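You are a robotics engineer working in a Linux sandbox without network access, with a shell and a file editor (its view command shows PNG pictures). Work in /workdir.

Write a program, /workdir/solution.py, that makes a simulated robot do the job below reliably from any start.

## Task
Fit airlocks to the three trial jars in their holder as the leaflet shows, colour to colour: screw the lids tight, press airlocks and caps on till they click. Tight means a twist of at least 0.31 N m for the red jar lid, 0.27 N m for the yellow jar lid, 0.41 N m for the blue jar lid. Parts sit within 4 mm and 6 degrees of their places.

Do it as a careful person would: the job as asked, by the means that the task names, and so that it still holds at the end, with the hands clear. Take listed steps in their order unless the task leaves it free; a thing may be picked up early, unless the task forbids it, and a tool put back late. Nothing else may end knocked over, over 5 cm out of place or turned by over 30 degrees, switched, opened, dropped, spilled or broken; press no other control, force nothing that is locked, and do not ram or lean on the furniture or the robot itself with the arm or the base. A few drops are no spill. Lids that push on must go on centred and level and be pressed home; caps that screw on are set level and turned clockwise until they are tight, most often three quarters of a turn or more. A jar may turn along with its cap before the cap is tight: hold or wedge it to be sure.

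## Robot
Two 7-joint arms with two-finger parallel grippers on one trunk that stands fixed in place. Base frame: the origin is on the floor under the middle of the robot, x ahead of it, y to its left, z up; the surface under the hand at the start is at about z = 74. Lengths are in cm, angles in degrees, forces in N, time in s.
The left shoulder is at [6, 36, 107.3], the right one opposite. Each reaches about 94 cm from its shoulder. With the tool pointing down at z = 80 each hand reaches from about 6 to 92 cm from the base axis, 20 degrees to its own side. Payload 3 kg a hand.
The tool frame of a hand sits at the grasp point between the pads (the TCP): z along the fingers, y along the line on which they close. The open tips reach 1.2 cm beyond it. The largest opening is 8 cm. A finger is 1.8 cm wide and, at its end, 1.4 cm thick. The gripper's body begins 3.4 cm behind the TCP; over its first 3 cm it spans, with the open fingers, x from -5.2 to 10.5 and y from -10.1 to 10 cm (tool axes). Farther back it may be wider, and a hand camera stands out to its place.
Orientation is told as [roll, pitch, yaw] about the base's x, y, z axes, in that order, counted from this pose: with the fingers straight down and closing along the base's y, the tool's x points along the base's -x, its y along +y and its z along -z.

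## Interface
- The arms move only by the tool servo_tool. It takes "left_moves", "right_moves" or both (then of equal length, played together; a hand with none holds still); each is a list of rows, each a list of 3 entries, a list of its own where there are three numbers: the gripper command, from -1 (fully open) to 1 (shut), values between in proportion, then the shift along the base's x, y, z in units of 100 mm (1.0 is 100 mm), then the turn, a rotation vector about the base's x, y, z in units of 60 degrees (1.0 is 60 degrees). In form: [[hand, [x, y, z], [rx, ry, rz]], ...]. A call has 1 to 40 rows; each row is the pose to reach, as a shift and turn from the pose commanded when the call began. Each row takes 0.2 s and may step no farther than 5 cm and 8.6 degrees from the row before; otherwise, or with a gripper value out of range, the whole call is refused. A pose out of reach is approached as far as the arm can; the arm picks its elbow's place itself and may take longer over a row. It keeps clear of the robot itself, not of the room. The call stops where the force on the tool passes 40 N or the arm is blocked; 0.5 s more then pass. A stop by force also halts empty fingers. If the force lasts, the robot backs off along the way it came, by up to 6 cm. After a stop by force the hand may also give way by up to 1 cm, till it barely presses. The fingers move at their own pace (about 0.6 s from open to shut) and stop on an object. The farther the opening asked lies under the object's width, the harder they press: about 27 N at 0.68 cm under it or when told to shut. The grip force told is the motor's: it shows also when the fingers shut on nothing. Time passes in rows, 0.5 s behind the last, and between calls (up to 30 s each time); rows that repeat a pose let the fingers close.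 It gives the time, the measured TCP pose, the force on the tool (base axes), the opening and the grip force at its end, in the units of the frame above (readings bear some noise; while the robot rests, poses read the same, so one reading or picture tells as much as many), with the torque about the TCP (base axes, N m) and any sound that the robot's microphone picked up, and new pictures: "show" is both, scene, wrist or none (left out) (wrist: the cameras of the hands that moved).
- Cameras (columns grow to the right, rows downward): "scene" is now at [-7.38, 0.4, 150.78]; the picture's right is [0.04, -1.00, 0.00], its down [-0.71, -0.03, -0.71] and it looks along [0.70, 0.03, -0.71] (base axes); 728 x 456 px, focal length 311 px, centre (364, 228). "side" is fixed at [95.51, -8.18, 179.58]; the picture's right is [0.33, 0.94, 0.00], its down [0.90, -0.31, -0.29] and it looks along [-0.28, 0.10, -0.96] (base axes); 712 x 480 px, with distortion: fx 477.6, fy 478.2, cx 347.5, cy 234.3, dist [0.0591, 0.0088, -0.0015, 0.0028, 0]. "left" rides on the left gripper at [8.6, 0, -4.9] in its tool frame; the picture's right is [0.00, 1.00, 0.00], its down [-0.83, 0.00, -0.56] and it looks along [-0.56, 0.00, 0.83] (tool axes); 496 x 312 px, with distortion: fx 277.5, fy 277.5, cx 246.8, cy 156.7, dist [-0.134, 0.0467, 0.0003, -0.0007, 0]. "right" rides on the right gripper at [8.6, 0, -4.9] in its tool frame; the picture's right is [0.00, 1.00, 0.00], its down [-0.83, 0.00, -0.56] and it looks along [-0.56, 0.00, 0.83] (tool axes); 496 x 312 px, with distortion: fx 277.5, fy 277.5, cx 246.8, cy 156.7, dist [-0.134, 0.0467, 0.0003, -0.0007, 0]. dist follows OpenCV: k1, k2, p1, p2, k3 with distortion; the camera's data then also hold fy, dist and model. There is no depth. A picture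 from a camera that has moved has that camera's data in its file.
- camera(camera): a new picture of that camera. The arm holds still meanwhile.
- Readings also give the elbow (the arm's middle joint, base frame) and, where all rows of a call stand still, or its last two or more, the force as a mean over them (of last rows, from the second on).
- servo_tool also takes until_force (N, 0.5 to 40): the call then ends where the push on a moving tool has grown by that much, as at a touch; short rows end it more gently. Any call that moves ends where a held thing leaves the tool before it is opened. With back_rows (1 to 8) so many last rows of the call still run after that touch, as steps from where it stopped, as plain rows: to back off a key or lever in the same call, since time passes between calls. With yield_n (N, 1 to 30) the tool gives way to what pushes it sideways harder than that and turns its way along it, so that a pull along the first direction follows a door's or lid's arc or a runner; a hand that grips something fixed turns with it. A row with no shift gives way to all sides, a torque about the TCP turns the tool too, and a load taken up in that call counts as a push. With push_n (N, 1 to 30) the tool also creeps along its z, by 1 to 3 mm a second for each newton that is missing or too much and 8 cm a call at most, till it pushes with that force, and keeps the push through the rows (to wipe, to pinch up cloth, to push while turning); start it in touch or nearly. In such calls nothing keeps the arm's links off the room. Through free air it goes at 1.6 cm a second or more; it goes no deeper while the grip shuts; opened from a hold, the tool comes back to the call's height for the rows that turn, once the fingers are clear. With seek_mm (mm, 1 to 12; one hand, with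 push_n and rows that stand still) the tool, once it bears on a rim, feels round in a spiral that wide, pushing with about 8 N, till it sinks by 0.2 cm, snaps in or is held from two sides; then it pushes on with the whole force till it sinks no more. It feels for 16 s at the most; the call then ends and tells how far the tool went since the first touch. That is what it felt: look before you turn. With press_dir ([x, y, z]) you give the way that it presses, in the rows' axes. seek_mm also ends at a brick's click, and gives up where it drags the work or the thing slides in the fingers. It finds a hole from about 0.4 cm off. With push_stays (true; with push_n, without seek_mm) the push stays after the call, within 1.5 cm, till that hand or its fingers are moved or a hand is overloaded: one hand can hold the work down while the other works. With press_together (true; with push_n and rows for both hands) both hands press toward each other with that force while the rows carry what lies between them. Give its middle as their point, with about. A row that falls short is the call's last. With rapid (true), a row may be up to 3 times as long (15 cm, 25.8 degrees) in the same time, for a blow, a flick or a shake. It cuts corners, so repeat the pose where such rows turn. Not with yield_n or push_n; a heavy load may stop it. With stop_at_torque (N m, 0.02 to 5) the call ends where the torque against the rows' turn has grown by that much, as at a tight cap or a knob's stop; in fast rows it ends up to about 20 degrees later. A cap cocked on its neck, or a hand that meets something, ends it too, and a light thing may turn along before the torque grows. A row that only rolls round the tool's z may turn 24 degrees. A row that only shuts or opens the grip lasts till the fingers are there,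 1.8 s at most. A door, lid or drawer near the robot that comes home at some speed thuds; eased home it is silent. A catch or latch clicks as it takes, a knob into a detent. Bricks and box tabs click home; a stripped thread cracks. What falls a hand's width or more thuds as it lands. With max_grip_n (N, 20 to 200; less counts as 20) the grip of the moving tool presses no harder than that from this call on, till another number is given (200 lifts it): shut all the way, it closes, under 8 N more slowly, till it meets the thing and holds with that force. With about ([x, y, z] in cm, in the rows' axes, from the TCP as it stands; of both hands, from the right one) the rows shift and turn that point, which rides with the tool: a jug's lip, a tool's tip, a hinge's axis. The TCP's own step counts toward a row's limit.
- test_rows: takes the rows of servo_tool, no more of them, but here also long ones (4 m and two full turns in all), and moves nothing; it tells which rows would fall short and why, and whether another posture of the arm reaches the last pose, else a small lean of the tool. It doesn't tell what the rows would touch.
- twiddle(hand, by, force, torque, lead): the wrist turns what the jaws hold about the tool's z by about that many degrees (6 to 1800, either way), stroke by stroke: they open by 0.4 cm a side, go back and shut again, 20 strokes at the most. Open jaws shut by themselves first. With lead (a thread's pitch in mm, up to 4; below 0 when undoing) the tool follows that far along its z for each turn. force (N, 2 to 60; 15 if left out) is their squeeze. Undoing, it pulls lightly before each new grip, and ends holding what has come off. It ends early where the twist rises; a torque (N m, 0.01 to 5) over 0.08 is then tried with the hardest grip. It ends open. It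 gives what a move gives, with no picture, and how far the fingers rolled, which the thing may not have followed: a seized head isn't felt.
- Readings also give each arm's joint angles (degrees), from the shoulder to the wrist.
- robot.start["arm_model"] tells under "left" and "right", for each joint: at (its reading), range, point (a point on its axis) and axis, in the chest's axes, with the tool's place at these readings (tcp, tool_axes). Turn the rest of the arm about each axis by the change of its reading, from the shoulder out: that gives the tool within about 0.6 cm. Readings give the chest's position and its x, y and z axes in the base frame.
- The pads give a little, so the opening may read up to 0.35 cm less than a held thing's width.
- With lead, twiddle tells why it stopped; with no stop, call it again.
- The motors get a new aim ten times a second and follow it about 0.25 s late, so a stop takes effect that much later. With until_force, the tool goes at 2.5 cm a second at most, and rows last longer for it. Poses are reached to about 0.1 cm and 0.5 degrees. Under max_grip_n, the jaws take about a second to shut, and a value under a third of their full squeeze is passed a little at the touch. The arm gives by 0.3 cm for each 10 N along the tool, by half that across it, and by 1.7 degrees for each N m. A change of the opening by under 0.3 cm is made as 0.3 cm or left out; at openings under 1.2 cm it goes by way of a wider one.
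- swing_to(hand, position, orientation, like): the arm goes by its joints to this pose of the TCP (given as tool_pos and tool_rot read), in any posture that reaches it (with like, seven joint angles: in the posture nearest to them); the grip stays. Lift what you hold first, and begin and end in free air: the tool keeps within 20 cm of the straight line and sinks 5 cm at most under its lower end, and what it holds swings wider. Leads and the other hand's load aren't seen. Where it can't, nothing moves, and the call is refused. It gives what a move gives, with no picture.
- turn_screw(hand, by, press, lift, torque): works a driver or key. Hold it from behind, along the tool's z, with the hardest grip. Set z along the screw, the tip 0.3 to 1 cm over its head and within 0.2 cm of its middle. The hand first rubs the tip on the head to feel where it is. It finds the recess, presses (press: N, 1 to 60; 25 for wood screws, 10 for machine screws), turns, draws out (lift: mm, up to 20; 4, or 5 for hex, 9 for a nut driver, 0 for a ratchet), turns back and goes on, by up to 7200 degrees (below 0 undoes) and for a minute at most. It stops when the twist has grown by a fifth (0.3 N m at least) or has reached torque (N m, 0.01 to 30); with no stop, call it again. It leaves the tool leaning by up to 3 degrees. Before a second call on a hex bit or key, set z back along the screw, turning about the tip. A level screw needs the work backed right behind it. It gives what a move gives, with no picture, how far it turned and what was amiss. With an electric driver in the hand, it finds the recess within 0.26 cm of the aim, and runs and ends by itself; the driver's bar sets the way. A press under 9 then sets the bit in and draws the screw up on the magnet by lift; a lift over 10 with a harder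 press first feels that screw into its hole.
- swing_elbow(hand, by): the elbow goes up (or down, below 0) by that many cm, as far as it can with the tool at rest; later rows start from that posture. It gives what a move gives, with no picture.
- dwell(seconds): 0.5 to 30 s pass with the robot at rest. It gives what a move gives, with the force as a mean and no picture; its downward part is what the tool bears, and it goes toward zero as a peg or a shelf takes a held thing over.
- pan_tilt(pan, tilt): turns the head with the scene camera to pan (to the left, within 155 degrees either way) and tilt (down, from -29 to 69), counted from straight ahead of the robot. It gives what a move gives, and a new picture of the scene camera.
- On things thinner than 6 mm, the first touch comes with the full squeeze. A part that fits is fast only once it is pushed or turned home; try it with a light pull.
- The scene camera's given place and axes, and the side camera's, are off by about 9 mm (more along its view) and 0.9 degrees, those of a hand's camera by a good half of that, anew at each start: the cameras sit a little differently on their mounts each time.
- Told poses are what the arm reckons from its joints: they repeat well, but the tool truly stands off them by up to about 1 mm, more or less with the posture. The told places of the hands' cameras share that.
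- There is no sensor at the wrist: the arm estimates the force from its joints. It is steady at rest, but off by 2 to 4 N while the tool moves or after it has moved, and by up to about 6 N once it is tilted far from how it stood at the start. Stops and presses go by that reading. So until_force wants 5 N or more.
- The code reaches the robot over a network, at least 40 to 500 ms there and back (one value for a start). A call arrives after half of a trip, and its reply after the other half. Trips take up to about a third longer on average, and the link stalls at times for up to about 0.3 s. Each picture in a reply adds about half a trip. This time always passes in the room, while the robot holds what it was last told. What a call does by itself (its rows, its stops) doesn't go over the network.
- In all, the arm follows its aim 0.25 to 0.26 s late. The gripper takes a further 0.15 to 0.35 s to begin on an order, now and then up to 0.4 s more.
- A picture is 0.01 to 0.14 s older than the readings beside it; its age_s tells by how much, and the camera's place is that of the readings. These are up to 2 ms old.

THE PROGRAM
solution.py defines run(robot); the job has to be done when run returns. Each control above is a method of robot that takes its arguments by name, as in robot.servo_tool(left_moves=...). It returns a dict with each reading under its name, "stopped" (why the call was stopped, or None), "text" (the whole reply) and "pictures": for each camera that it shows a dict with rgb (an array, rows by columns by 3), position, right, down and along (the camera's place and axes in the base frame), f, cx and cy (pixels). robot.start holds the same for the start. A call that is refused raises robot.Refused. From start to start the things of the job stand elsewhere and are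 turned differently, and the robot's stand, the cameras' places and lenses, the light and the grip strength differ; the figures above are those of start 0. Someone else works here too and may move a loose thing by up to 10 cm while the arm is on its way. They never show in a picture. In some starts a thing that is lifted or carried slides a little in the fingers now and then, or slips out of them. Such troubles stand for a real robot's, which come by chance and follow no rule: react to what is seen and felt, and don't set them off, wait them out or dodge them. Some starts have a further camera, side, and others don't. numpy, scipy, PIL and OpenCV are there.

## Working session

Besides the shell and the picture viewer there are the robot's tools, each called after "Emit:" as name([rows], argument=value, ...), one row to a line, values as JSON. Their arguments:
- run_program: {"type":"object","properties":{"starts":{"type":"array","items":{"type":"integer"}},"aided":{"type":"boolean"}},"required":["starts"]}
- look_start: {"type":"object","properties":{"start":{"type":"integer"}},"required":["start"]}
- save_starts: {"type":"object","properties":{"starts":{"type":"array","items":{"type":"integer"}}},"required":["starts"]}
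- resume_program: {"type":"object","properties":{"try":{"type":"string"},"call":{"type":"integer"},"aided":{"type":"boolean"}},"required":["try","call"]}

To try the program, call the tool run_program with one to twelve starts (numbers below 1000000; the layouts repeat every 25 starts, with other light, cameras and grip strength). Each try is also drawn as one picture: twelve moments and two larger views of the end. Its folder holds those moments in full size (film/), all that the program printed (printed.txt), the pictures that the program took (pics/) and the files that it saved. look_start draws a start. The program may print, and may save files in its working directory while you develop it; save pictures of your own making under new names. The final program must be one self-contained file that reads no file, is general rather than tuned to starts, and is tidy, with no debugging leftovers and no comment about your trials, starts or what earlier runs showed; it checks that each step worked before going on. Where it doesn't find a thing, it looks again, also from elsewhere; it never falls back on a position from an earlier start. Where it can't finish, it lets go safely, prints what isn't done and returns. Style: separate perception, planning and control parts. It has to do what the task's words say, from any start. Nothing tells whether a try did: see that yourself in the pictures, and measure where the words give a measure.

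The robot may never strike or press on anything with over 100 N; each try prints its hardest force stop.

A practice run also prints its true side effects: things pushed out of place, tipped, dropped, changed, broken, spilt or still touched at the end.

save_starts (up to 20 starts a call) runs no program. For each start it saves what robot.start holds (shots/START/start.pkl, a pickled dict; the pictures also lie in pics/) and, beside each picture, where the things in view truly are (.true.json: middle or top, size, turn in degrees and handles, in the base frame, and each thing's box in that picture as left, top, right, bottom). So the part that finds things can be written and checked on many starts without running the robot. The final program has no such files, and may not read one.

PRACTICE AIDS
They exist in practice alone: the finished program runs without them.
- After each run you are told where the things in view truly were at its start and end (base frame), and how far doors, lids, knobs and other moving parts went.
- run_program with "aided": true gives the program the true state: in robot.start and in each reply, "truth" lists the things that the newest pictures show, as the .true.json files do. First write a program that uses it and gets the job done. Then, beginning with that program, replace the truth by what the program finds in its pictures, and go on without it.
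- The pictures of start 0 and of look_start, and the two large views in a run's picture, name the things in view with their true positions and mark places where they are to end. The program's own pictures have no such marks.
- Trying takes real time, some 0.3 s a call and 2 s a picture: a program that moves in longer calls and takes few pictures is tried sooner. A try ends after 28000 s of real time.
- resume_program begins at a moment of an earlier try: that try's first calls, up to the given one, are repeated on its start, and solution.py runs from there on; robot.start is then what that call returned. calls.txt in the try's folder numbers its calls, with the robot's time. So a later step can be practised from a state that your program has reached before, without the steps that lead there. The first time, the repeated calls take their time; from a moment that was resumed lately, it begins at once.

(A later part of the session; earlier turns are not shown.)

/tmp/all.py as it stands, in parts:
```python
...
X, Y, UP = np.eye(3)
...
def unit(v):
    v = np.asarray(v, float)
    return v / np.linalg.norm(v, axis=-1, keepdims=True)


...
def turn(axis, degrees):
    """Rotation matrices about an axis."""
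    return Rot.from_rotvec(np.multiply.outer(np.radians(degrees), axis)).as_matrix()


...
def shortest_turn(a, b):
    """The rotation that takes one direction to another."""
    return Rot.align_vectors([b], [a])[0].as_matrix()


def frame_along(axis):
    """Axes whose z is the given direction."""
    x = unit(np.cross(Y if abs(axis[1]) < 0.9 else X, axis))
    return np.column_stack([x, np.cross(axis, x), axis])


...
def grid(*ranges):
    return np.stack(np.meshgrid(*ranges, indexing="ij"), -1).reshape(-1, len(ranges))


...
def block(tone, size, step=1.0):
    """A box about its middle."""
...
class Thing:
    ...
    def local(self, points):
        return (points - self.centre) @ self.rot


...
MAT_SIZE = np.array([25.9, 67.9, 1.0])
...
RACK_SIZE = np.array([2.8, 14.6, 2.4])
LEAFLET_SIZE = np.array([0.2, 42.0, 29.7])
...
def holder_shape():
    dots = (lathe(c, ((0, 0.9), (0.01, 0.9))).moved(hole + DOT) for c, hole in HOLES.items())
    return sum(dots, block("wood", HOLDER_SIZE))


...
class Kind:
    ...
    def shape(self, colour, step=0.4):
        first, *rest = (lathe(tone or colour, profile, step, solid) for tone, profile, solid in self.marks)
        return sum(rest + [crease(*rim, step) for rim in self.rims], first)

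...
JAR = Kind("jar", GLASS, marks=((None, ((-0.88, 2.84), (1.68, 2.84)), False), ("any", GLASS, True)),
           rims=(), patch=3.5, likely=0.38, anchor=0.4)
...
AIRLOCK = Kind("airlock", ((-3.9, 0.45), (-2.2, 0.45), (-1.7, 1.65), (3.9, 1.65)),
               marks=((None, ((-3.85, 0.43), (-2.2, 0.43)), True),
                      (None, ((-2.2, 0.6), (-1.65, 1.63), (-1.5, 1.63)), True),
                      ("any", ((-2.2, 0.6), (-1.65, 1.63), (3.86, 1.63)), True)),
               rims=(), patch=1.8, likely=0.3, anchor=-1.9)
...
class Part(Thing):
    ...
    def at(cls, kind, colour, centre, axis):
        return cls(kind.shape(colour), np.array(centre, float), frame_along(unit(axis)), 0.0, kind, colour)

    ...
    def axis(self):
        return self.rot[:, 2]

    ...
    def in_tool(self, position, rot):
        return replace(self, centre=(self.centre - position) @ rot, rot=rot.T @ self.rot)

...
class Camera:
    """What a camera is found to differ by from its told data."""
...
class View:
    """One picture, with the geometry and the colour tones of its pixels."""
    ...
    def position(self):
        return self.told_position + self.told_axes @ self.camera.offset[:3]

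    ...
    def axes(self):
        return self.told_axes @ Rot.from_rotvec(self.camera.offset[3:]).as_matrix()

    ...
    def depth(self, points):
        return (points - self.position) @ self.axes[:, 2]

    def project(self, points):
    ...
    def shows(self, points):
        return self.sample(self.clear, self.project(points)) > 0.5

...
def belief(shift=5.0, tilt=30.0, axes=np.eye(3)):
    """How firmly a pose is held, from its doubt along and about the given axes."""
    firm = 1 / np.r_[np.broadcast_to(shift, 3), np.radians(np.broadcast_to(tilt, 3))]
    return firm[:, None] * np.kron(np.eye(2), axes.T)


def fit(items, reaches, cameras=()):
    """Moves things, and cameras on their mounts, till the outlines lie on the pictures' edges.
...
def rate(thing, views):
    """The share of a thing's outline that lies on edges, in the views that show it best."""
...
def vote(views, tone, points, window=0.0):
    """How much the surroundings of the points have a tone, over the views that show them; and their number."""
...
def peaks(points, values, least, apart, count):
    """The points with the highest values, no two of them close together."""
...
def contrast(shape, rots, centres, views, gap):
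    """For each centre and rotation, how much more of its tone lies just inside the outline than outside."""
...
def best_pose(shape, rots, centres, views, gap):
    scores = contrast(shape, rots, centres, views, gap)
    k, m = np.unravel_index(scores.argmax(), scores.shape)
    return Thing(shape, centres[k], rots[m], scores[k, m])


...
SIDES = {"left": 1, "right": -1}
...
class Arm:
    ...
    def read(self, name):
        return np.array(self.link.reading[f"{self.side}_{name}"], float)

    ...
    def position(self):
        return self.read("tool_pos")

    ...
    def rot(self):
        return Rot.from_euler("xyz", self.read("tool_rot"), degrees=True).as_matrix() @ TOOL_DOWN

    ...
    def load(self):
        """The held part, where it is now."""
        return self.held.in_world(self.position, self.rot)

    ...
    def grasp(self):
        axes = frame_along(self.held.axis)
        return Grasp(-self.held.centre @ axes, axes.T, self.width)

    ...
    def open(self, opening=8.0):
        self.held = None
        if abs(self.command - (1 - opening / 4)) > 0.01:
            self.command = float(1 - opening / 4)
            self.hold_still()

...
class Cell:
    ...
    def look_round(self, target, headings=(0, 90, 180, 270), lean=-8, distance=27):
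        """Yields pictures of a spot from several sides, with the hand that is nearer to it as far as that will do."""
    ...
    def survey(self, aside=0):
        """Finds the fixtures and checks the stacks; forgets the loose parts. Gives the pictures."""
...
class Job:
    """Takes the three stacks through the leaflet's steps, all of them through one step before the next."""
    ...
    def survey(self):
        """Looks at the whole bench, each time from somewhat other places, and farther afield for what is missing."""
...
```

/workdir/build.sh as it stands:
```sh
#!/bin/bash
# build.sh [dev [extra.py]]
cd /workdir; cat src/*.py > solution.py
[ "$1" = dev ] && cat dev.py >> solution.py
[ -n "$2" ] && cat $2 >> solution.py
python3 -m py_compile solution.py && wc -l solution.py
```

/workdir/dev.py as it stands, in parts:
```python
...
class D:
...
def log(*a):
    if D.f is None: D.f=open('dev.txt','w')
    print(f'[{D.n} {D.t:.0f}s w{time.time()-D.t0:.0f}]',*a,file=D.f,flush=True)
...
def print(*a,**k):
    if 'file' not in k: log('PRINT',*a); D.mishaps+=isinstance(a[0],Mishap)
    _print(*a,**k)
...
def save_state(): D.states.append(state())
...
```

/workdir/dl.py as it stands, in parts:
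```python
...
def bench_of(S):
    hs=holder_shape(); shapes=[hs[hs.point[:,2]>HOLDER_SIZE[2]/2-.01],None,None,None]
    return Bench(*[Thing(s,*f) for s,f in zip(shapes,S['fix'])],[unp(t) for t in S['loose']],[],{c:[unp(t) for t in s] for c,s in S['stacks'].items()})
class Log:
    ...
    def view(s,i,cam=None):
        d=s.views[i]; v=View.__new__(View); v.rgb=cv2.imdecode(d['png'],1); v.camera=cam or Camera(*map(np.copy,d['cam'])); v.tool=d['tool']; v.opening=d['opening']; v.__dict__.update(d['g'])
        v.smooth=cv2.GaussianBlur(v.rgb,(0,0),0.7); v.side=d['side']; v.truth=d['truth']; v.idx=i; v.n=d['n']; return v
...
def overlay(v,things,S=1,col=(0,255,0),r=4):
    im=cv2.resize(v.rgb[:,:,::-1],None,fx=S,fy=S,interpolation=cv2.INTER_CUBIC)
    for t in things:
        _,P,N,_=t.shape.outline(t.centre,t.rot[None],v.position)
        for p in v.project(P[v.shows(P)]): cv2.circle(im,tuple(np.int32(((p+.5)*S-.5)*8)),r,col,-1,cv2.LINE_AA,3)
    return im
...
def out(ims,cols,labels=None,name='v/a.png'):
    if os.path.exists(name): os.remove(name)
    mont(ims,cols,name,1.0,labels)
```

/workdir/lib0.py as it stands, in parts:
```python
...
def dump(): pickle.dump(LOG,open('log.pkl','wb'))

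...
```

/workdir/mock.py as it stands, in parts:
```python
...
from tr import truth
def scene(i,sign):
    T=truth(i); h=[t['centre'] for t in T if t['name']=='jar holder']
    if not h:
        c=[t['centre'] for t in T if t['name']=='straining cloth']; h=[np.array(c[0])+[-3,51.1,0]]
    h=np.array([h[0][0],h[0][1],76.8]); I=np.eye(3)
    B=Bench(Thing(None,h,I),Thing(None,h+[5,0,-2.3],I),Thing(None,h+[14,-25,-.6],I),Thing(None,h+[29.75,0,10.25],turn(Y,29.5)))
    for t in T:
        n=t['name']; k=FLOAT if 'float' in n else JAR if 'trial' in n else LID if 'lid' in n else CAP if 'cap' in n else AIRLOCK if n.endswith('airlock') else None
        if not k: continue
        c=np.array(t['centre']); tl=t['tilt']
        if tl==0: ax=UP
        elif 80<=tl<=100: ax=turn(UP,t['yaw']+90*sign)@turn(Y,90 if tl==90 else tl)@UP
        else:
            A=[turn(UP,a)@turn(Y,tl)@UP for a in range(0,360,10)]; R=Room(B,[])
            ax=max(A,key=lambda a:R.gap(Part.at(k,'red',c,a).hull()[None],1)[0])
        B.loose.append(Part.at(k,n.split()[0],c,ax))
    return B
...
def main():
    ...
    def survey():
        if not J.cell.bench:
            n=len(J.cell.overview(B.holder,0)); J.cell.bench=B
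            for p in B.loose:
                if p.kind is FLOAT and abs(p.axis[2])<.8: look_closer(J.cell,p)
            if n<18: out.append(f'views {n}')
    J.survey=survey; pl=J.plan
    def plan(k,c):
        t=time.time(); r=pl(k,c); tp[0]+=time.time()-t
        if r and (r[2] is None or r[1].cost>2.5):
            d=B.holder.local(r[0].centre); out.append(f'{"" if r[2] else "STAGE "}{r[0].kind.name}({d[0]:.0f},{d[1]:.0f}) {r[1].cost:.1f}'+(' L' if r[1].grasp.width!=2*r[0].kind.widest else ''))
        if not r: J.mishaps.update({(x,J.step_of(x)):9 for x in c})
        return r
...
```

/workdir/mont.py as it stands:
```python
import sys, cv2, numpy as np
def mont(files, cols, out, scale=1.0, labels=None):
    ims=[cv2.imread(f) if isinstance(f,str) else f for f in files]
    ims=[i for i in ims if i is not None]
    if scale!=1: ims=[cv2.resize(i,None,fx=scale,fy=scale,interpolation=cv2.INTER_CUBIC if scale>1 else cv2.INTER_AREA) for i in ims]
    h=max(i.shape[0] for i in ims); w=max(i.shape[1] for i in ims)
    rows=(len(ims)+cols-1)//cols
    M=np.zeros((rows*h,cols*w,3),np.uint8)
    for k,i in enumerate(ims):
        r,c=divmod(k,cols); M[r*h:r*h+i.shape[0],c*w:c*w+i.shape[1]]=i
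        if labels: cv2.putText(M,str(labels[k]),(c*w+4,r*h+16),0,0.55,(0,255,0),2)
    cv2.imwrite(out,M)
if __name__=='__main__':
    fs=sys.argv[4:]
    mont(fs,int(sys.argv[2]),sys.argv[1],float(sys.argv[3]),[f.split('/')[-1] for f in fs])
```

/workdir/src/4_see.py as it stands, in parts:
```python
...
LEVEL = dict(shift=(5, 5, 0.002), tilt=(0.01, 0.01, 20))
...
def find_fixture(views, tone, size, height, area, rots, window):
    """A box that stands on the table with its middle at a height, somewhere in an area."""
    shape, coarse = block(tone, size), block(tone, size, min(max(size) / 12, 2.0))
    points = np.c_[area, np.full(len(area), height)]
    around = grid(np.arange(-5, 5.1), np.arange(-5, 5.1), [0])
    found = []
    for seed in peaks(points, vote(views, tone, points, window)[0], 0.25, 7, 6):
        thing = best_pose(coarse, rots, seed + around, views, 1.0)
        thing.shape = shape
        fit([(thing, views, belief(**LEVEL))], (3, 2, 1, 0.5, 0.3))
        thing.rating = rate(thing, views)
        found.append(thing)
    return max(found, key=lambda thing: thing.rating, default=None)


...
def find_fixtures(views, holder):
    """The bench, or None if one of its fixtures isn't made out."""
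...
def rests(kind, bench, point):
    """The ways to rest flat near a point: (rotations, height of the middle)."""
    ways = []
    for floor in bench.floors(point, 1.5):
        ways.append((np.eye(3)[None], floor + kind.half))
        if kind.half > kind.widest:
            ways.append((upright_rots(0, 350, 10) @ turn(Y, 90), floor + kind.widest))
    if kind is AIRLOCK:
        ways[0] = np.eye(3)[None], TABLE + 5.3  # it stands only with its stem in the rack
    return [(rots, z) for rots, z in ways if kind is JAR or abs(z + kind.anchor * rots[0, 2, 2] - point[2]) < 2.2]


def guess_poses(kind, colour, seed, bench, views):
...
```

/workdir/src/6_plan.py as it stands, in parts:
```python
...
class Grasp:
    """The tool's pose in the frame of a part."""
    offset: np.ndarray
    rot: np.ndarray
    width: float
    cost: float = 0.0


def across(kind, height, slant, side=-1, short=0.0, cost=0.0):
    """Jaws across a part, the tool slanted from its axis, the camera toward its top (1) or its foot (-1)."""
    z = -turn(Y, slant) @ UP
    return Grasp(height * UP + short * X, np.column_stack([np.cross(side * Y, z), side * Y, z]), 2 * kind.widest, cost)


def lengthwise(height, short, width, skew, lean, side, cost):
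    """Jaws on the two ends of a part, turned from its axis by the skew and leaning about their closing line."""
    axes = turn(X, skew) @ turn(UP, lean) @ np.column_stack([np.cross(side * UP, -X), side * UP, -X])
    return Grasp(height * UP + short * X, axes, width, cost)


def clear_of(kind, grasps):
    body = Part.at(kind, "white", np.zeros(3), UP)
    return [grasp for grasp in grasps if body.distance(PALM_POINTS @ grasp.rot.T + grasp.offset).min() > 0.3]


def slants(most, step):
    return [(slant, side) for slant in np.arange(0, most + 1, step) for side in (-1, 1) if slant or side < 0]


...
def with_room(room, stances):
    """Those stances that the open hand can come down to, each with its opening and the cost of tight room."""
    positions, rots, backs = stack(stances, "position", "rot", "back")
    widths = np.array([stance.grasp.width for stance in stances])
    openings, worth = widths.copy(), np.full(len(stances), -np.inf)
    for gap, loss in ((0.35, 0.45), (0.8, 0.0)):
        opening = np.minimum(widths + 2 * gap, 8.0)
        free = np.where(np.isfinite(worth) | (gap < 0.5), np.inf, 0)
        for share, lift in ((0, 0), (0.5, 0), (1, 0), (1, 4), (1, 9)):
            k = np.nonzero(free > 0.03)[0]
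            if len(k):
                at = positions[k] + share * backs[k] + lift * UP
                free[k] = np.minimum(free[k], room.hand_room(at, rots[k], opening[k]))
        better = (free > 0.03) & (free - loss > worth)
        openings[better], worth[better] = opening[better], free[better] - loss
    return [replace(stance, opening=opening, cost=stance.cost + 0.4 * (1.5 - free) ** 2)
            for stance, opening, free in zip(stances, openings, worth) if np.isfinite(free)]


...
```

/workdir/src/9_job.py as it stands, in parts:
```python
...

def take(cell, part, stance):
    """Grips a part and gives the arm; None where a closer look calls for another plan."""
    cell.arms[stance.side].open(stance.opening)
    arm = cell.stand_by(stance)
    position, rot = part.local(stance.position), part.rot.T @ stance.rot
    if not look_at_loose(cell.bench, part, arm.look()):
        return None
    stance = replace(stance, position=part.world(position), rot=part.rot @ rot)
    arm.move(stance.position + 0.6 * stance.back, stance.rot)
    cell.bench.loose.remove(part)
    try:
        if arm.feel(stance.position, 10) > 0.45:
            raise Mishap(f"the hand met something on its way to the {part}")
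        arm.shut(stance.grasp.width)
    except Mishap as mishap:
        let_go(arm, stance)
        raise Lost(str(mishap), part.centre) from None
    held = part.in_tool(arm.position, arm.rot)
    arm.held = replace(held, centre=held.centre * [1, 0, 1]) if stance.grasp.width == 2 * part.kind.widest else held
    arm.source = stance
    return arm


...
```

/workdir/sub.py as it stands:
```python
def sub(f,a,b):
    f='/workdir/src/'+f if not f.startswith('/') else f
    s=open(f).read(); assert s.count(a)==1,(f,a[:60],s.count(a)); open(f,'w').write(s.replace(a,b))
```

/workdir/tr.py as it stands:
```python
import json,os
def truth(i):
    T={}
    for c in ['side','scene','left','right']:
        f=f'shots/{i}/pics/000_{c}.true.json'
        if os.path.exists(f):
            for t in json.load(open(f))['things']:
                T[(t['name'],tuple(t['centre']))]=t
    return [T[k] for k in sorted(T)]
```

```bash
cd /workdir; export OMP_NUM_THREADS=1 OPENBLAS_NUM_THREADS=1; cat > /tmp/a.py <<'E'
import sys; sys.path.insert(0,'/workdir')
from dl import *
from tr import truth
ims=[];lab=[]
for i in (0,11,14,15):
    S=pickle.load(open(f'shots/{i}/start.pkl','rb')); A=[t for t in truth(i) if t['name'].endswith('airlock')]
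    print(i,[(t['name'][0],t['centre'],t['tilt'],t['yaw']) for t in A],[t['centre'] for t in truth(i) if 'holder' in t['name']],list(S['pictures']))
    for cam in ('side','right','scene'):
        if cam not in S['pictures']: continue
        v=View(S['pictures'][cam],Camera()); c=np.mean([t['centre'] for t in A],0); p=np.int32(v.project(c)); w={'side':75,'right':110,'scene':55}[cam]
        if cam=='right' and 'side' in S['pictures']: continue
        im=cv2.copyMakeBorder(v.rgb[:,:,::-1],200,200,200,200,0)[p[1]+200-w:p[1]+200+w,p[0]+200-w:p[0]+200+w]
        ims.append(cv2.resize(im,(380,380),interpolation=cv2.INTER_CUBIC)); lab.append(f'{i} {cam}')
out(ims,4,lab)
E
python3 /tmp/a.py
```

```text
0 [('b', [83.0, 5.1, 76.3], 61, 15.0), ('r', [78.0, -19.0, 79.3], 0, -90.0), ('y', [94.2, -26.4, 75.7], 90, -5.0)] [[64.0, 6.0, 76.8]] ['scene', 'right', 'left', 'side']
11 [('b', [71.8, -17.7, 76.7], 90, 77.0), ('r', [81.0, -28.5, 75.6], 90, 94.0), ('y', [94.0, -23.5, 76.0], 90, -68.0)] [[59.0, -4.0, 76.8]] ['scene', 'right', 'left', 'side']
14 [('b', [74.6, -17.6, 76.6], 90, -17.0), ('r', [73.6, -23.9, 76.6], 90, -179.0), ('y', [92.7, -31.0, 75.7], 90, -13.0)] [[64.0, 1.0, 76.8]] ['scene', 'right', 'left', 'side']
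15 [('b', [79.1, 3.9, 76.6], 90, -175.0), ('r', [81.5, -22.8, 76.6], 90, 132.0), ('y', [78.0, -30.0, 79.3], 0, -90.0)] [[64.0, 1.0, 76.8]] ['scene', 'right', 'left', 'side']
```

View /workdir/v/a.png

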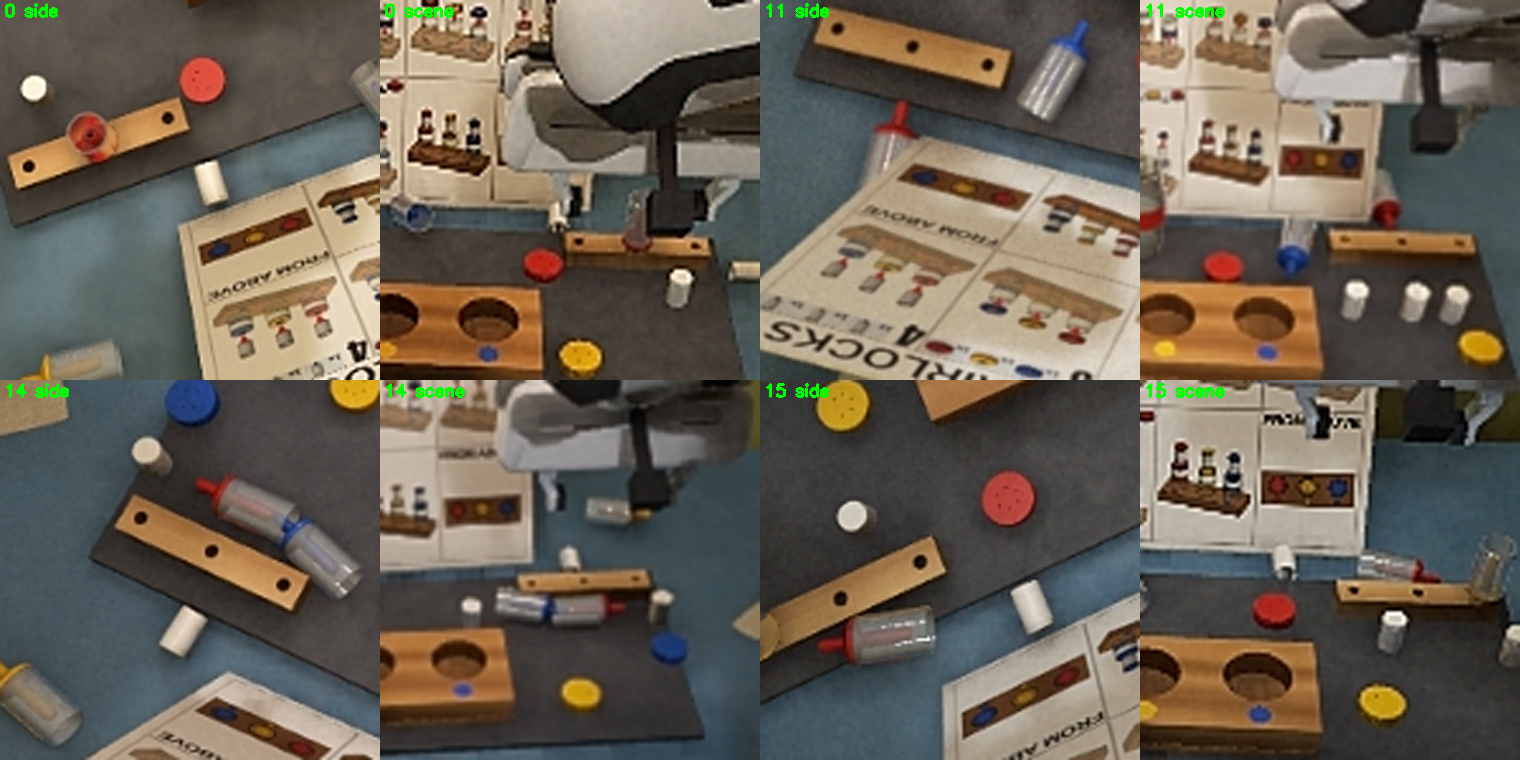

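```bash
cd /workdir; cat > /tmp/x.py <<'E'

def run(robot):
    job=D.job=Job(robot); cell=job.cell
    try:
        V=cell.survey(); save_state()
        for h,l,d,t in ((90,35,24,(94,-23.5,77)),(60,30,20,(94,-23.5,77)),(110,30,24,(94,-23.5,77)),(80,15,28,(94,-24,80)),(40,20,20,(94,-24,77))):
            n=len(D.views)
            for v in cell.look_round(np.array(t,float),(h,),l,d): log('view',v.idx,v.position)
    finally: pickle.dump(dict(views=D.views,recs=D.recs,states=D.states),open('log.pkl','wb'))
E
./build.sh dev /tmp/x.py
```

```text
2193 solution.py
```

Emit:
run_program(starts=[11], aided=true)

```text
start 11: the program ran to its end; ended at 90 s after 54 calls; force stops 0; side effects: none; picture: runs/020_start11/film.png
truly, at the start (base frame, cm): red trial jar middle [73.2, -1.1, 80.4], turned -51.0 degrees; white float middle [64.5, -23.0, 76.6], turned -90.0 degrees; yellow trial jar middle [76.4, 28.6, 80.4], turned -106.0 degrees; white float middle [64.5, -29.0, 76.6], turned -90.0 degrees; blue trial jar middle [72.6, 12.5, 80.4], turned 140.0 degrees; white float middle [64.4, -32.9, 76.6], turned 127.0 degrees; red jar lid middle [63.5, 25.0, 75.9], turned -90.0 degrees; red airlock middle [81.0, -28.5, 75.6], turned 94.0 degrees; red airlock cap middle [69.3, -10.2, 75.6], turned -166.0 degrees; yellow jar lid middle [63.5, 16.0, 75.9], turned -90.0 degrees; yellow airlock middle [94.0, -23.5, 76.0], turned -68.0 degrees; yellow airlock cap middle [59.5, -34.7, 75.6], turned 174.0 degrees; blue jar lid middle [52.5, 29.0, 75.8], turned 57.0 degrees; blue airlock middle [71.8, -17.7, 76.7], turned 77.0 degrees; blue airlock cap middle [42.6, -14.2, 74.6], turned 98.0 degrees; jar holder middle [59.0, -4.0, 76.8], turned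 -90.0 degrees
truly, at the end (base frame, cm): red trial jar middle [73.2, -1.1, 80.4], turned -51.0 degrees; white float middle [64.5, -23.0, 76.6], turned -90.0 degrees; yellow trial jar middle [76.4, 28.6, 80.4], turned -106.0 degrees; white float middle [64.5, -29.0, 76.6], turned -90.0 degrees; blue trial jar middle [72.6, 12.5, 80.4], turned 140.0 degrees; white float middle [64.4, -32.9, 76.6], turned 127.0 degrees; red jar lid middle [63.5, 25.0, 75.9], turned -90.0 degrees; red airlock middle [81.0, -28.5, 75.6], turned 94.0 degrees; red airlock cap middle [69.3, -10.2, 75.6], turned -166.0 degrees; yellow jar lid middle [63.5, 16.0, 75.9], turned -90.0 degrees; yellow airlock middle [94.0, -23.5, 76.0], turned -68.0 degrees; yellow airlock cap middle [59.5, -34.7, 75.6], turned 174.0 degrees; blue jar lid middle [52.5, 29.0, 75.8], turned 57.0 degrees; blue airlock middle [71.8, -17.7, 76.7], turned 77.0 degrees; blue airlock cap middle [42.6, -14.2, 74.6], turned 98.0 degrees; airlock leaflet middle [88.9, -6.0, 87.3], turned -91.0 degrees
```

```bash
cd /workdir; export OMP_NUM_THREADS=1 OPENBLAS_NUM_THREADS=1; cat > /tmp/a.py <<'E'
import sys; sys.path.insert(0,'/workdir')
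from dl import *
L=Log('020_start11'); I=[14,15,16]+list(range(18,len(L.views)))
out([L.view(i).rgb[:,:,::-1].copy() for i in I],3,[f'{i} {L.view(i).position.round()}' for i in I])
E
python3 /tmp/a.py; cat runs/020_start11/dev.txt | cut -c1-200
```

```text
[40 68s w79] calibrate 18 views r0.94 [58.95 -3.98 76.8 ] [59.0, -4.0, 76.8]
[40 68s w81] fixtures [(0.73, array([ 4.99, -0.04, -2.3 ])), (0.66, array([ 13.98, -24.93,  -0.6 ])), (0.66, array([27.88, -2.01, 10.25]))]
[43 77s w88] view 18 [ 79.71 -40.82  85.19]
[47 81s w93] view 19 [ 82.89 -43.09  87.51]
[47 81s w93]  way 0.2s free 2.2 n1
[49 83s w96] view 20 [ 84.8  -48.89  89.79]
[49 83s w97]  way 0.2s free 2.0 n1
[51 86s w100] view 21 [ 83.47 -42.44  97.96]
[51 86s w100]  way 0.2s free 2.2 n1
[54 90s w104] view 22 [ 78.55 -37.1   91.24]
```

View /workdir/v/a.png

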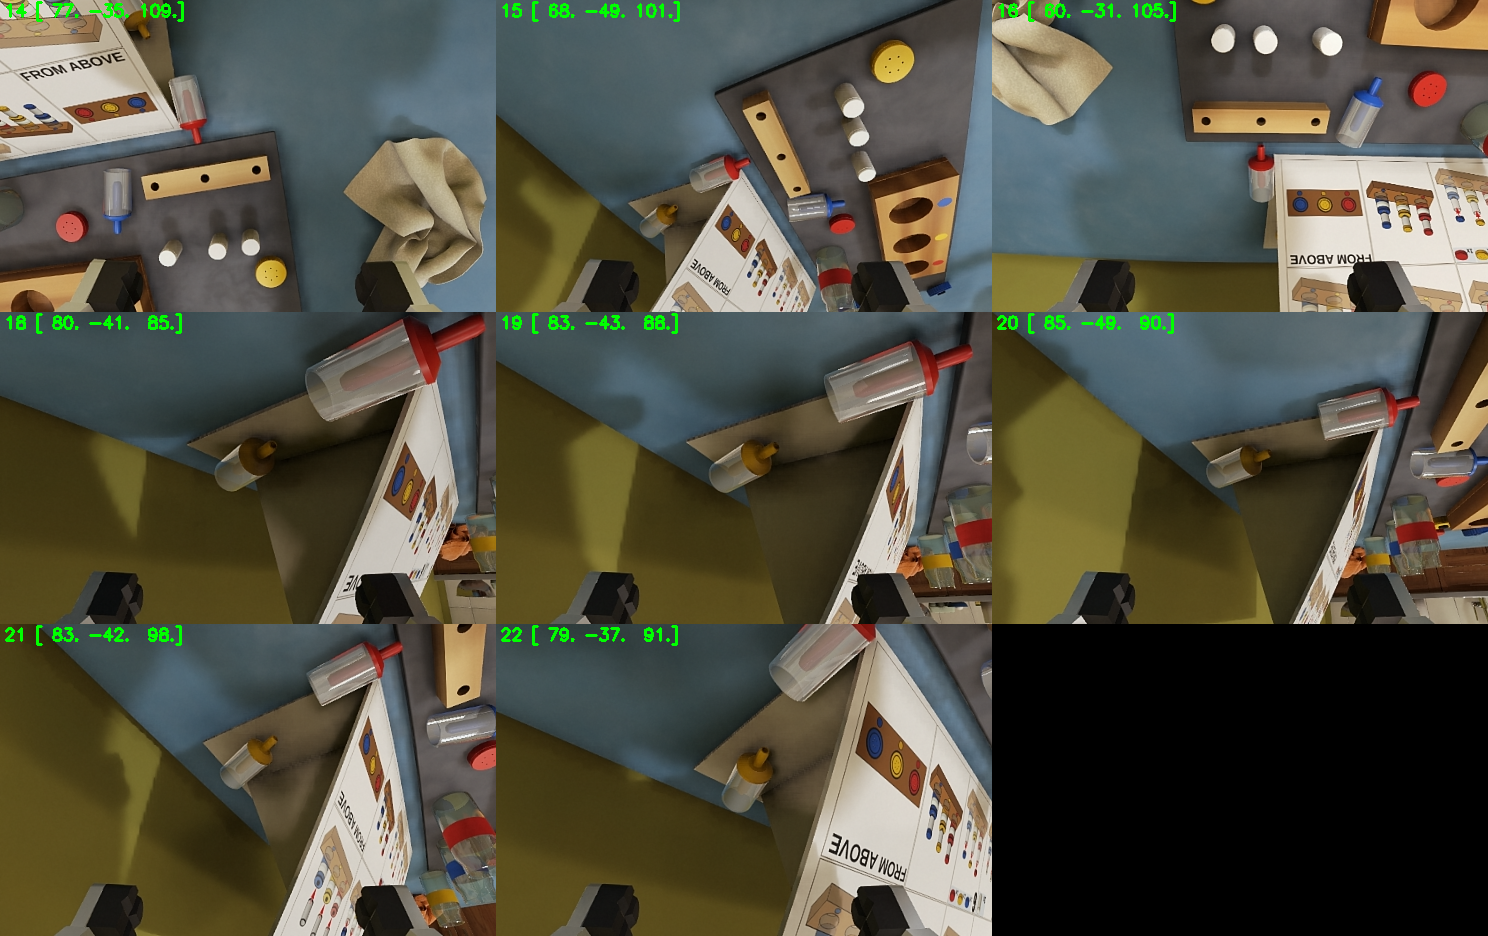

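```bash
cd /workdir; export OMP_NUM_THREADS=1 OPENBLAS_NUM_THREADS=1; cat > t22.py <<'E'
from dl import *
from tr import truth
res={}; ims=[]; lab=[]
for i in range(25):
    S=pickle.load(open(f'shots/{i}/start.pkl','rb')); V={c:View(p,Camera()) for c,p in S['pictures'].items()}
    for t in truth(i):
        n=t['name']
        if n=='airlock leaflet': res[i,n]=t
        k=AIRLOCK if n.endswith('airlock') else JAR if 'trial' in n else None
        if not k or t['tilt']<20: continue
        col=n.split()[0]; c=np.array(t['centre']); axes=np.array([turn(UP,a)@turn(Y,t['tilt'])@UP for a in range(0,360,5)]); rots=np.array([frame_along(a) for a in axes]); tot=np.zeros(len(axes)); best=(-1,)
        for name,v in V.items():
            if not v.shows(c[None])[0]: continue
            st=np.arange(-3,3.01,.25); C=c+grid(st,st)@v.axes[:,:2].T; sc=contrast(k.shape(col,.5),rots,C,[v],.35); m=sc.max(0); tot+=m*np.clip(m.max()-.1,0,1)**2
            if m.max()>best[0]: best=(m.max(),v,C,sc)
        j=tot.argmax(); res[i,n]=axes[j]
        if k is AIRLOCK:
            _,v,C,sc=best; p=Part.at(k,col,C[sc[:,j].argmax()],axes[j]); q=np.int32(v.project(p.centre))*3; w=int(3*7*v.focal[0]/v.depth(c))
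            im=cv2.copyMakeBorder(overlay(v,[p],3,r=3),400,400,400,400,0)[q[1]+400-w:q[1]+400+w,q[0]+400-w:q[0]+400+w]; ims.append(cv2.resize(im,(130,130),interpolation=cv2.INTER_AREA)); lab.append(f'{i}{col[0]} {5*j}')
pickle.dump(res,open('axes.pkl','wb')); out(ims,12,lab); print({k[0]:(v['centre'],v['yaw']) for k,v in res.items() if 'leaflet' in k[1]})
E
python3 t22.py
```

```text
{}
```

View /workdir/v/a.png

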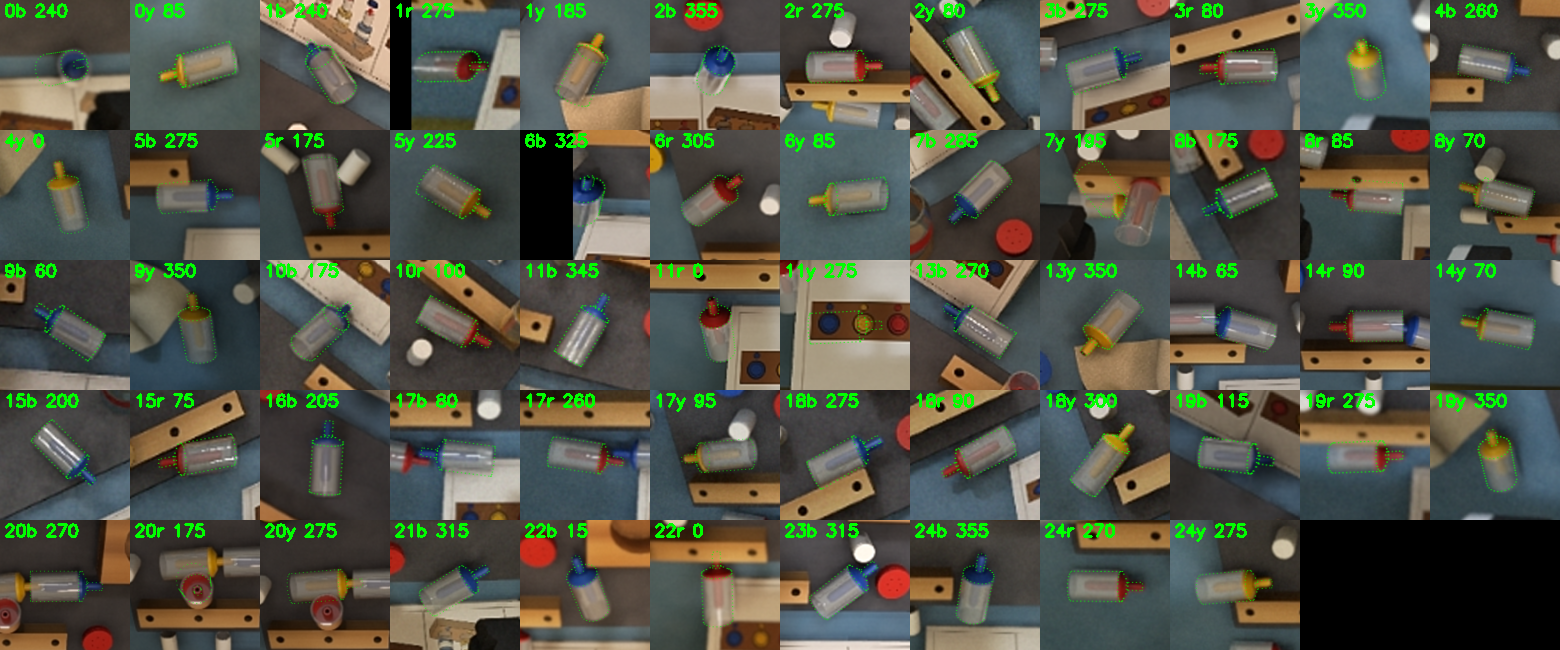

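```bash
cd /workdir; export OMP_NUM_THREADS=1 OPENBLAS_NUM_THREADS=1; cat > t23.py <<'E'
from dl import *
from tr import truth
res=pickle.load(open('axes.pkl','rb'))
res[0,'blue airlock']=turn(Y,61)@UP; res[11,'yellow airlock']=turn(UP,55)@X
for i in range(25):
    S=pickle.load(open(f'shots/{i}/start.pkl','rb')); v=View(S['pictures']['scene'],Camera()); T=truth(i)
    h=[t['centre'] for t in T if t['name']=='jar holder']
    if not h: c=[t['centre'] for t in T if t['name']=='straining cloth']; h=[np.array(c[0])+[-3,51.1,0]]
    h=np.r_[h[0][:2],76.8]; H=Thing(holder_shape(),h.copy(),np.eye(3)); M=Thing(block('mat',MAT_SIZE),h+[5,0,-2.3],np.eye(3)); R=Thing(block('wood',RACK_SIZE),h+[14,-25,-.6],np.eye(3))
    fit([(t,[v],belief(1e-3,1e-3)) for t in(H,M,R)],(3,2,1,.6,.5),[v.camera])
    C=h+[0,0,10.25]+grid(np.arange(26,34,.25),np.arange(-6,6,.25),[0]); Lf=best_pose(block('white',LEAFLET_SIZE),turn(Y,29.5)[None],C,[v],.5); fit([(Lf,[v],belief((1,1,.01),.01))],(1,.5,.3))
    res[i,'leaflet']=Lf.centre-h; print(i,(Lf.centre-h)[:2].round(1),end='; ')
print([t for t in truth(7) if t['name']=='yellow airlock'][0]['centre'],[t for t in truth(7) if t['name']=='yellow airlock'][0]['yaw'])
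pickle.dump(res,open('axes.pkl','wb'))
E
python3 t23.py; grep -h fixtures runs/01[89]*/dev.txt | grep -o "array(\[[23][0-9].*" 
```

```text
0 [30.3  0.2]; 1 [30.2  0. ]; 2 [31.3  0.3]; 3 [31.7  0.6]; 4 [31.8  0.6]; 5 [30.4  2. ]; 6 [30.4  0.9]; 7 [30.4  3.7]; 8 [29.6 -0. ]; 9 [30.  0.]; 10 [30.6  0.1]; 11 [27.9 -2. ]; 12 [31.1  2.7]; 13 [29.5  2. ]; 14 [28.9  1.4]; 15 [30.2  0.1]; 16 [30.2  0.9]; 17 [30.1  0.2]; 18 [30.3  0.1]; 19 [31.1  0.4]; 20 [30.1  0.2]; 21 [30.5 -2. ]; 22 [31.4 -3. ]; 23 [30.6 -1.8]; 24 [30.7  0.6]; [76.5, -24.1, 76.6] -168.0
array([29.97,  0.01, 10.26]))]
array([29.98, -0.03, 10.25]))]
array([30.03,  0.04, 10.25]))]
array([29.96, -3.94, 10.25]))]
array([30.22,  1.98, 10.25]))]
array([29.54,  3.26, 10.25]))]
array([29.35, -0.09, 10.25]))]
array([30.  ,  0.07, 10.25]))]
array([30.09,  2.33, 10.26]))]
```

```bash
cd /workdir; export OMP_NUM_THREADS=1 OPENBLAS_NUM_THREADS=1; cat > /tmp/a.py <<'E'
import sys; sys.path.insert(0,'/workdir')
from dl import *
L=Log('019_start104'); B=bench_of(L.states[0]); B.leaflet.shape=block('white',LEAFLET_SIZE)
cams={s:Camera(*[x for x in L.views if x['side']==s][-1]['cam']) for s in SIDES}; V=[L.view(i,cams[L.views[i]['side']]) for i in range(18)]
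I=[5,6,7,14,15,16]
out([overlay(V[i],[B.leaflet],1,r=10) for i in I],3,[str(i) for i in I])
for dy in range(-2,8): print(dy,round(rate(replace(B.leaflet,centre=B.leaflet.centre+[0,dy,0]),V),2),end=';')
E
python3 /tmp/a.py
```

```text
-2 0.55;-1 0.55;0 0.57;1 0.58;2 0.59;3 0.61;4 0.69;5 0.6;6 0.58;7 0.57;
```

View /workdir/v/a.png

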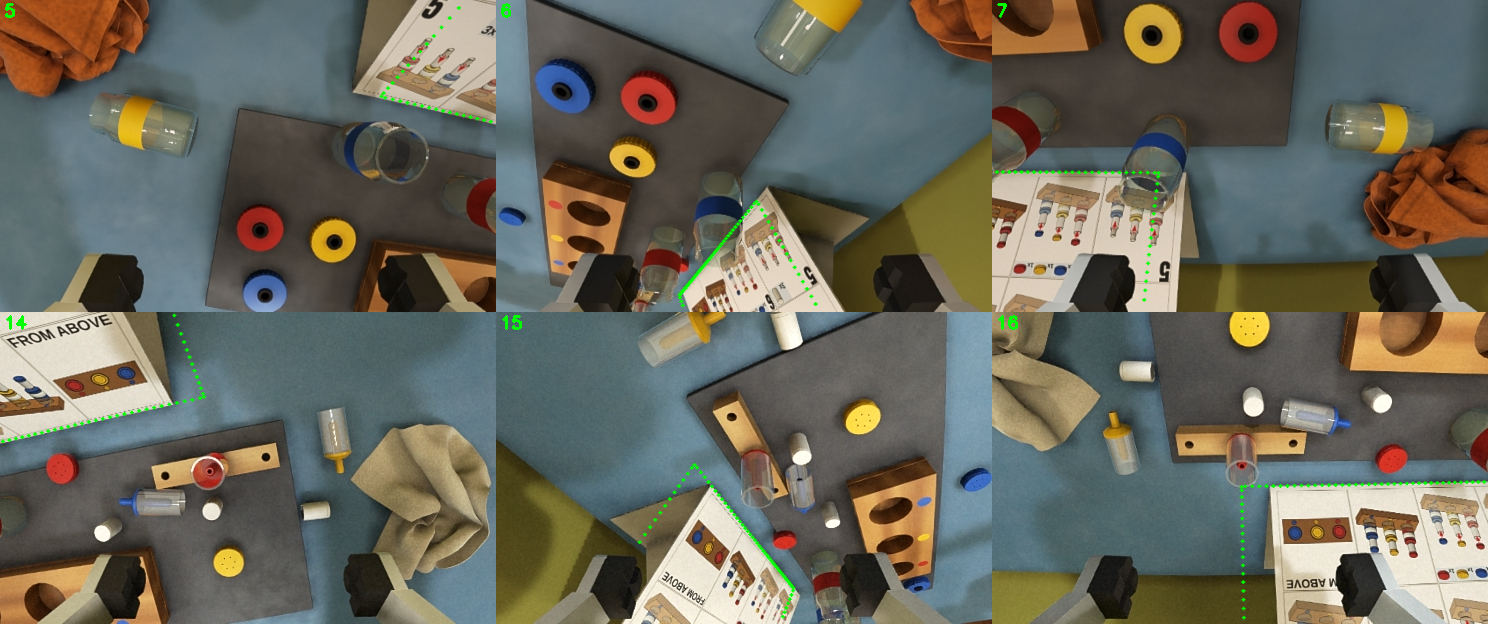

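```bash
cd /workdir; export OMP_NUM_THREADS=1 OPENBLAS_NUM_THREADS=1; python3 - <<'E'
from sub import sub
sub('4_see.py','''    shape, coarse = block(tone, size), block(tone, size, min(max(size) / 12, 2.0))
    points = np.c_[area, np.full(len(area), height)]
    around = grid(np.arange(-5, 5.1), np.arange(-5, 5.1), [0])
    found = []
    for seed in peaks(points, vote(views, tone, points, window)[0], 0.25, 7, 6):
        thing = best_pose(coarse, rots, seed + around, views, 1.0)
        thing.shape = shape
        fit([(thing, views, belief(**LEVEL))], (3, 2, 1, 0.5, 0.3))
        thing.rating = rate(thing, views)
        found.append(thing)
    return max(found, key=lambda thing: thing.rating, default=None)
''','''    def near(seed, rots, steps):
        thing = best_pose(block(tone, size, min(max(size) / 12, 2.0)), rots, seed + grid(steps, steps, [0]), views, 1.0)
        thing.shape = block(tone, size)
        fit([(thing, views, belief(**LEVEL))], (3, 2, 1, 0.5, 0.3))
        thing.rating = rate(thing, views)
        return thing

    points = np.c_[area, np.full(len(area), height)]
    seeds = peaks(points, vote(views, tone, points, window)[0], 0.25, 7, 6)
    found = sorted((near(seed, rots, np.arange(-5, 5.1)) for seed in seeds), key=lambda thing: -thing.rating)
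    found += [near(thing.centre, thing.rot[None], np.arange(-10, 10.1, 0.7)) for thing in found[:2]]
    return max(found, key=lambda thing: thing.rating, default=None)
''')
sub('6_plan.py','''    width: float
    cost: float = 0.0
''','''    width: float
    cost: float = 0.0
    spread: float = 0.0  # how much wider the jaws have to be to get round the part
''')
sub('6_plan.py','''def clear_of(kind, grasps):''','''def skewed(grasp, degrees):
    """A grasp with the jaws turned about the tool's z; as they close, they turn the part square."""
    a = np.radians(abs(degrees))
    return replace(grasp, rot=grasp.rot @ turn(UP, degrees), cost=grasp.cost + a * 2.5,
                   spread=grasp.width * (1 / np.cos(a) - 1) + 1.8 * np.tan(a))


def clear_of(kind, grasps):''')
sub('6_plan.py','''    if kind is AIRLOCK:
        found += [lengthwise(0.85, 1.8, 6.1, skew, 0, side, 1.0) for skew in (-8, 0, 8) for side in (-1, 1)]
''','''    if kind is AIRLOCK:
        found += [replace(across(kind, -3.4, slant, side, 0.3, 1.0), width=0.9) for slant, side in slants(170, 10) if slant > 60]
        found += [skewed(grasp, degrees) for grasp in found if grasp.offset[0] < 0.5 for degrees in (-25, 25)]
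        found += [lengthwise(0.85, 1.8, 6.1, skew, 0, side, 1.0) for skew in range(-16, 17, 8) for side in (-1, 1)]
''')
sub('6_plan.py','''    widths = np.array([stance.grasp.width for stance in stances])''','''    widths = np.array([stance.grasp.width + stance.grasp.spread for stance in stances])''')
sub('9_job.py','''    held = part.in_tool(arm.position, arm.rot)
    arm.held = replace(held, centre=held.centre * [1, 0, 1]) if stance.grasp.width == 2 * part.kind.widest else held
    arm.source = stance
''','''    arm.held, arm.source = squared(part.in_tool(arm.position, arm.rot)), stance
''')
sub('9_job.py','''def take(cell, part, stance):''','''def squared(held):
    """A part as the jaws leave it: if they close on its sides, it lies midway and flat between them."""
    if abs(held.axis[1]) > 0.6:
        return held
    spin = shortest_turn(held.axis, unit(held.axis * [1, 0, 1]))
    return replace(held, centre=spin @ held.centre * [1, 0, 1], rot=spin @ held.rot)


def take(cell, part, stance):''')
s=open('mock.py').read()
s=s.replace("def scene(i,sign):","AX=pickle.load(open('axes.pkl','rb')); AX[7,'yellow airlock']=turn(UP,282)@X\ndef scene(i,sign):")
s=s.replace("Thing(None,h+[29.75,0,10.25]","Thing(None,h+[min(AX[i,'leaflet'][0],30),AX[i,'leaflet'][1],10.25]")
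s=s.replace("        if tl==0: ax=UP\n","        if tl==0: ax=UP\n        elif (i,n) in AX: ax=AX[i,n]\n")
s=s.replace("(' L' if r[1].grasp.width!=2*r[0].kind.widest else '')","(f' w{r[1].grasp.width}' if r[1].grasp.width!=2*r[0].kind.widest else '')+(' skew' if r[1].grasp.spread else '')")
s=s.replace("if n<18: out.append(f'views {n}')","if n<18: out.append(f'views {n}')")
open('mock.py','w').write(s)
E
cat > /tmp/a.py <<'E'
import sys; sys.path.insert(0,'/workdir')
from dl import *
import time
for d in sorted(glob.glob('runs/019_*'))[:4]:
    L=Log(d[5:]); h=bench_of(L.states[0]).holder
    cams={s:Camera(*[x for x in L.views if x['side']==s][-1]['cam']) for s in SIDES}
    V=[L.view(i,cams[L.views[i]['side']]) for i in range(18)]; t0=time.time()
    B=find_fixtures(V,h); print(d[5:],[(round(t.rating,2),h.local(t.centre)) for t in(B.rack,B.leaflet)],round(time.time()-t0,1))
E
(timeout 560 python3 mock.py 1 0 14 15 1 6 2 3 > /tmp/m1 2>&1 & python3 /tmp/a.py; timeout 500 python3 mock.py 1 7 8 17 20 24 19 > /tmp/m2 2>&1; wait); cat /tmp/m1 /tmp/m2 | cut -c1-420
```

```text
019_start102 [(0.65, array([ 13.95, -24.95,  -0.6 ])), (0.69, array([29.98, -0.04, 10.25]))] 3.8
019_start103 [(0.8, array([ 13.97, -24.98,  -0.6 ])), (0.63, array([30.03,  0.04, 10.25]))] 4.2
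019_start104 [(0.56, array([ 13.94, -24.98,  -0.6 ])), (0.7, array([29.95,  0.01, 10.25]))] 4.1
019_start105 [(0.74, array([ 13.94, -25.03,  -0.6 ])), (0.74, array([30.21,  2.01, 10.25]))] 3.9
0 1 79s plan 71s calls 279 STAGE cap(12,-15) 0.5 | STAGE float(20,-17) 2.3 | STAGE jar(27,27) 2.2 | no airlock for the yellow stack is found and in reach | yellow stack: not done: airlock, float, cap
14 1 63s plan 54s calls 339 STAGE cap(10,14) 2.1 | STAGE airlock(11,-19) 3.1 w6.5 | STAGE airlock(10,-25) 2.5 w6.1 | STAGE airlock(29,-32) 2.9 w6.5 | STAGE float(20,-25) 1.2
15 1 55s plan 47s calls 318 STAGE cap(12,-12) 0.4 | STAGE float(20,-13) 2.0 | STAGE airlock(18,-24) 2.6 w6.1
1 1 64s plan 55s calls 335 STAGE jar(28,32) 1.7 | STAGE airlock(20,4) 2.3 w6.5 | STAGE airlock(28,-29) 3.0 w6.1 | STAGE cap(6,-19) 0.2
6 1 71s plan 62s calls 332 STAGE cap(12,-5) 0.6 | STAGE airlock(16,-16) 2.3 w6.5 | STAGE airlock(28,-35) 2.3 w6.5 | STAGE float(21,-24) 1.2
2 1 44s plan 36s calls 329 STAGE cap(11,-10) 0.5 | STAGE airlock(18,-9) 1.0 | STAGE airlock(10,-25) 2.7 w6.1 | STAGE airlock(17,-26) 3.1 w6.5
3 1 107s plan 97s calls 340 STAGE cap(-10,-5) 1.4 | STAGE cap(16,-10) 0.6 | STAGE jar(28,33) 1.6 | STAGE airlock(17,-26) 3.0 w6.1 | STAGE airlock(21,-17) 3.0 w6.1
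7 1 91s plan 81s calls 315 STAGE cap(10,-2) 0.5 | STAGE airlock(18,-30) 2.0 | STAGE float(20,-17) 1.9
8 1 92s plan 81s calls 343 STAGE cap(9,-19) 0.8 | STAGE airlock(15,-15) 1.5 | STAGE airlock(17,-24) 2.4 w6.1 | STAGE airlock(10,-32) 1.9 w6.5 | STAGE float(14,-36) 0.9
17 1 53s plan 45s calls 303 STAGE airlock(9,-28) 2.3 w6.1 | STAGE airlock(21,-20) 2.4 w6.1 | short right [ -66.    9.   55.  161.  -29.   16. -208.] travel
20 1 30s plan 22s calls 293 STAGE cap(15,-14) 0.6
24 1 42s plan 34s calls 322 STAGE cap(12,-5) 0.7 | STAGE airlock(14,-15) 1.3 | STAGE float(20,-22) 0.8
19 1 74s plan 65s calls 321 STAGE cap(9,-5) 0.4 | STAGE airlock(18,-25) 2.9 w6.1 | STAGE airlock(20,-10) 2.5 w6.5
```

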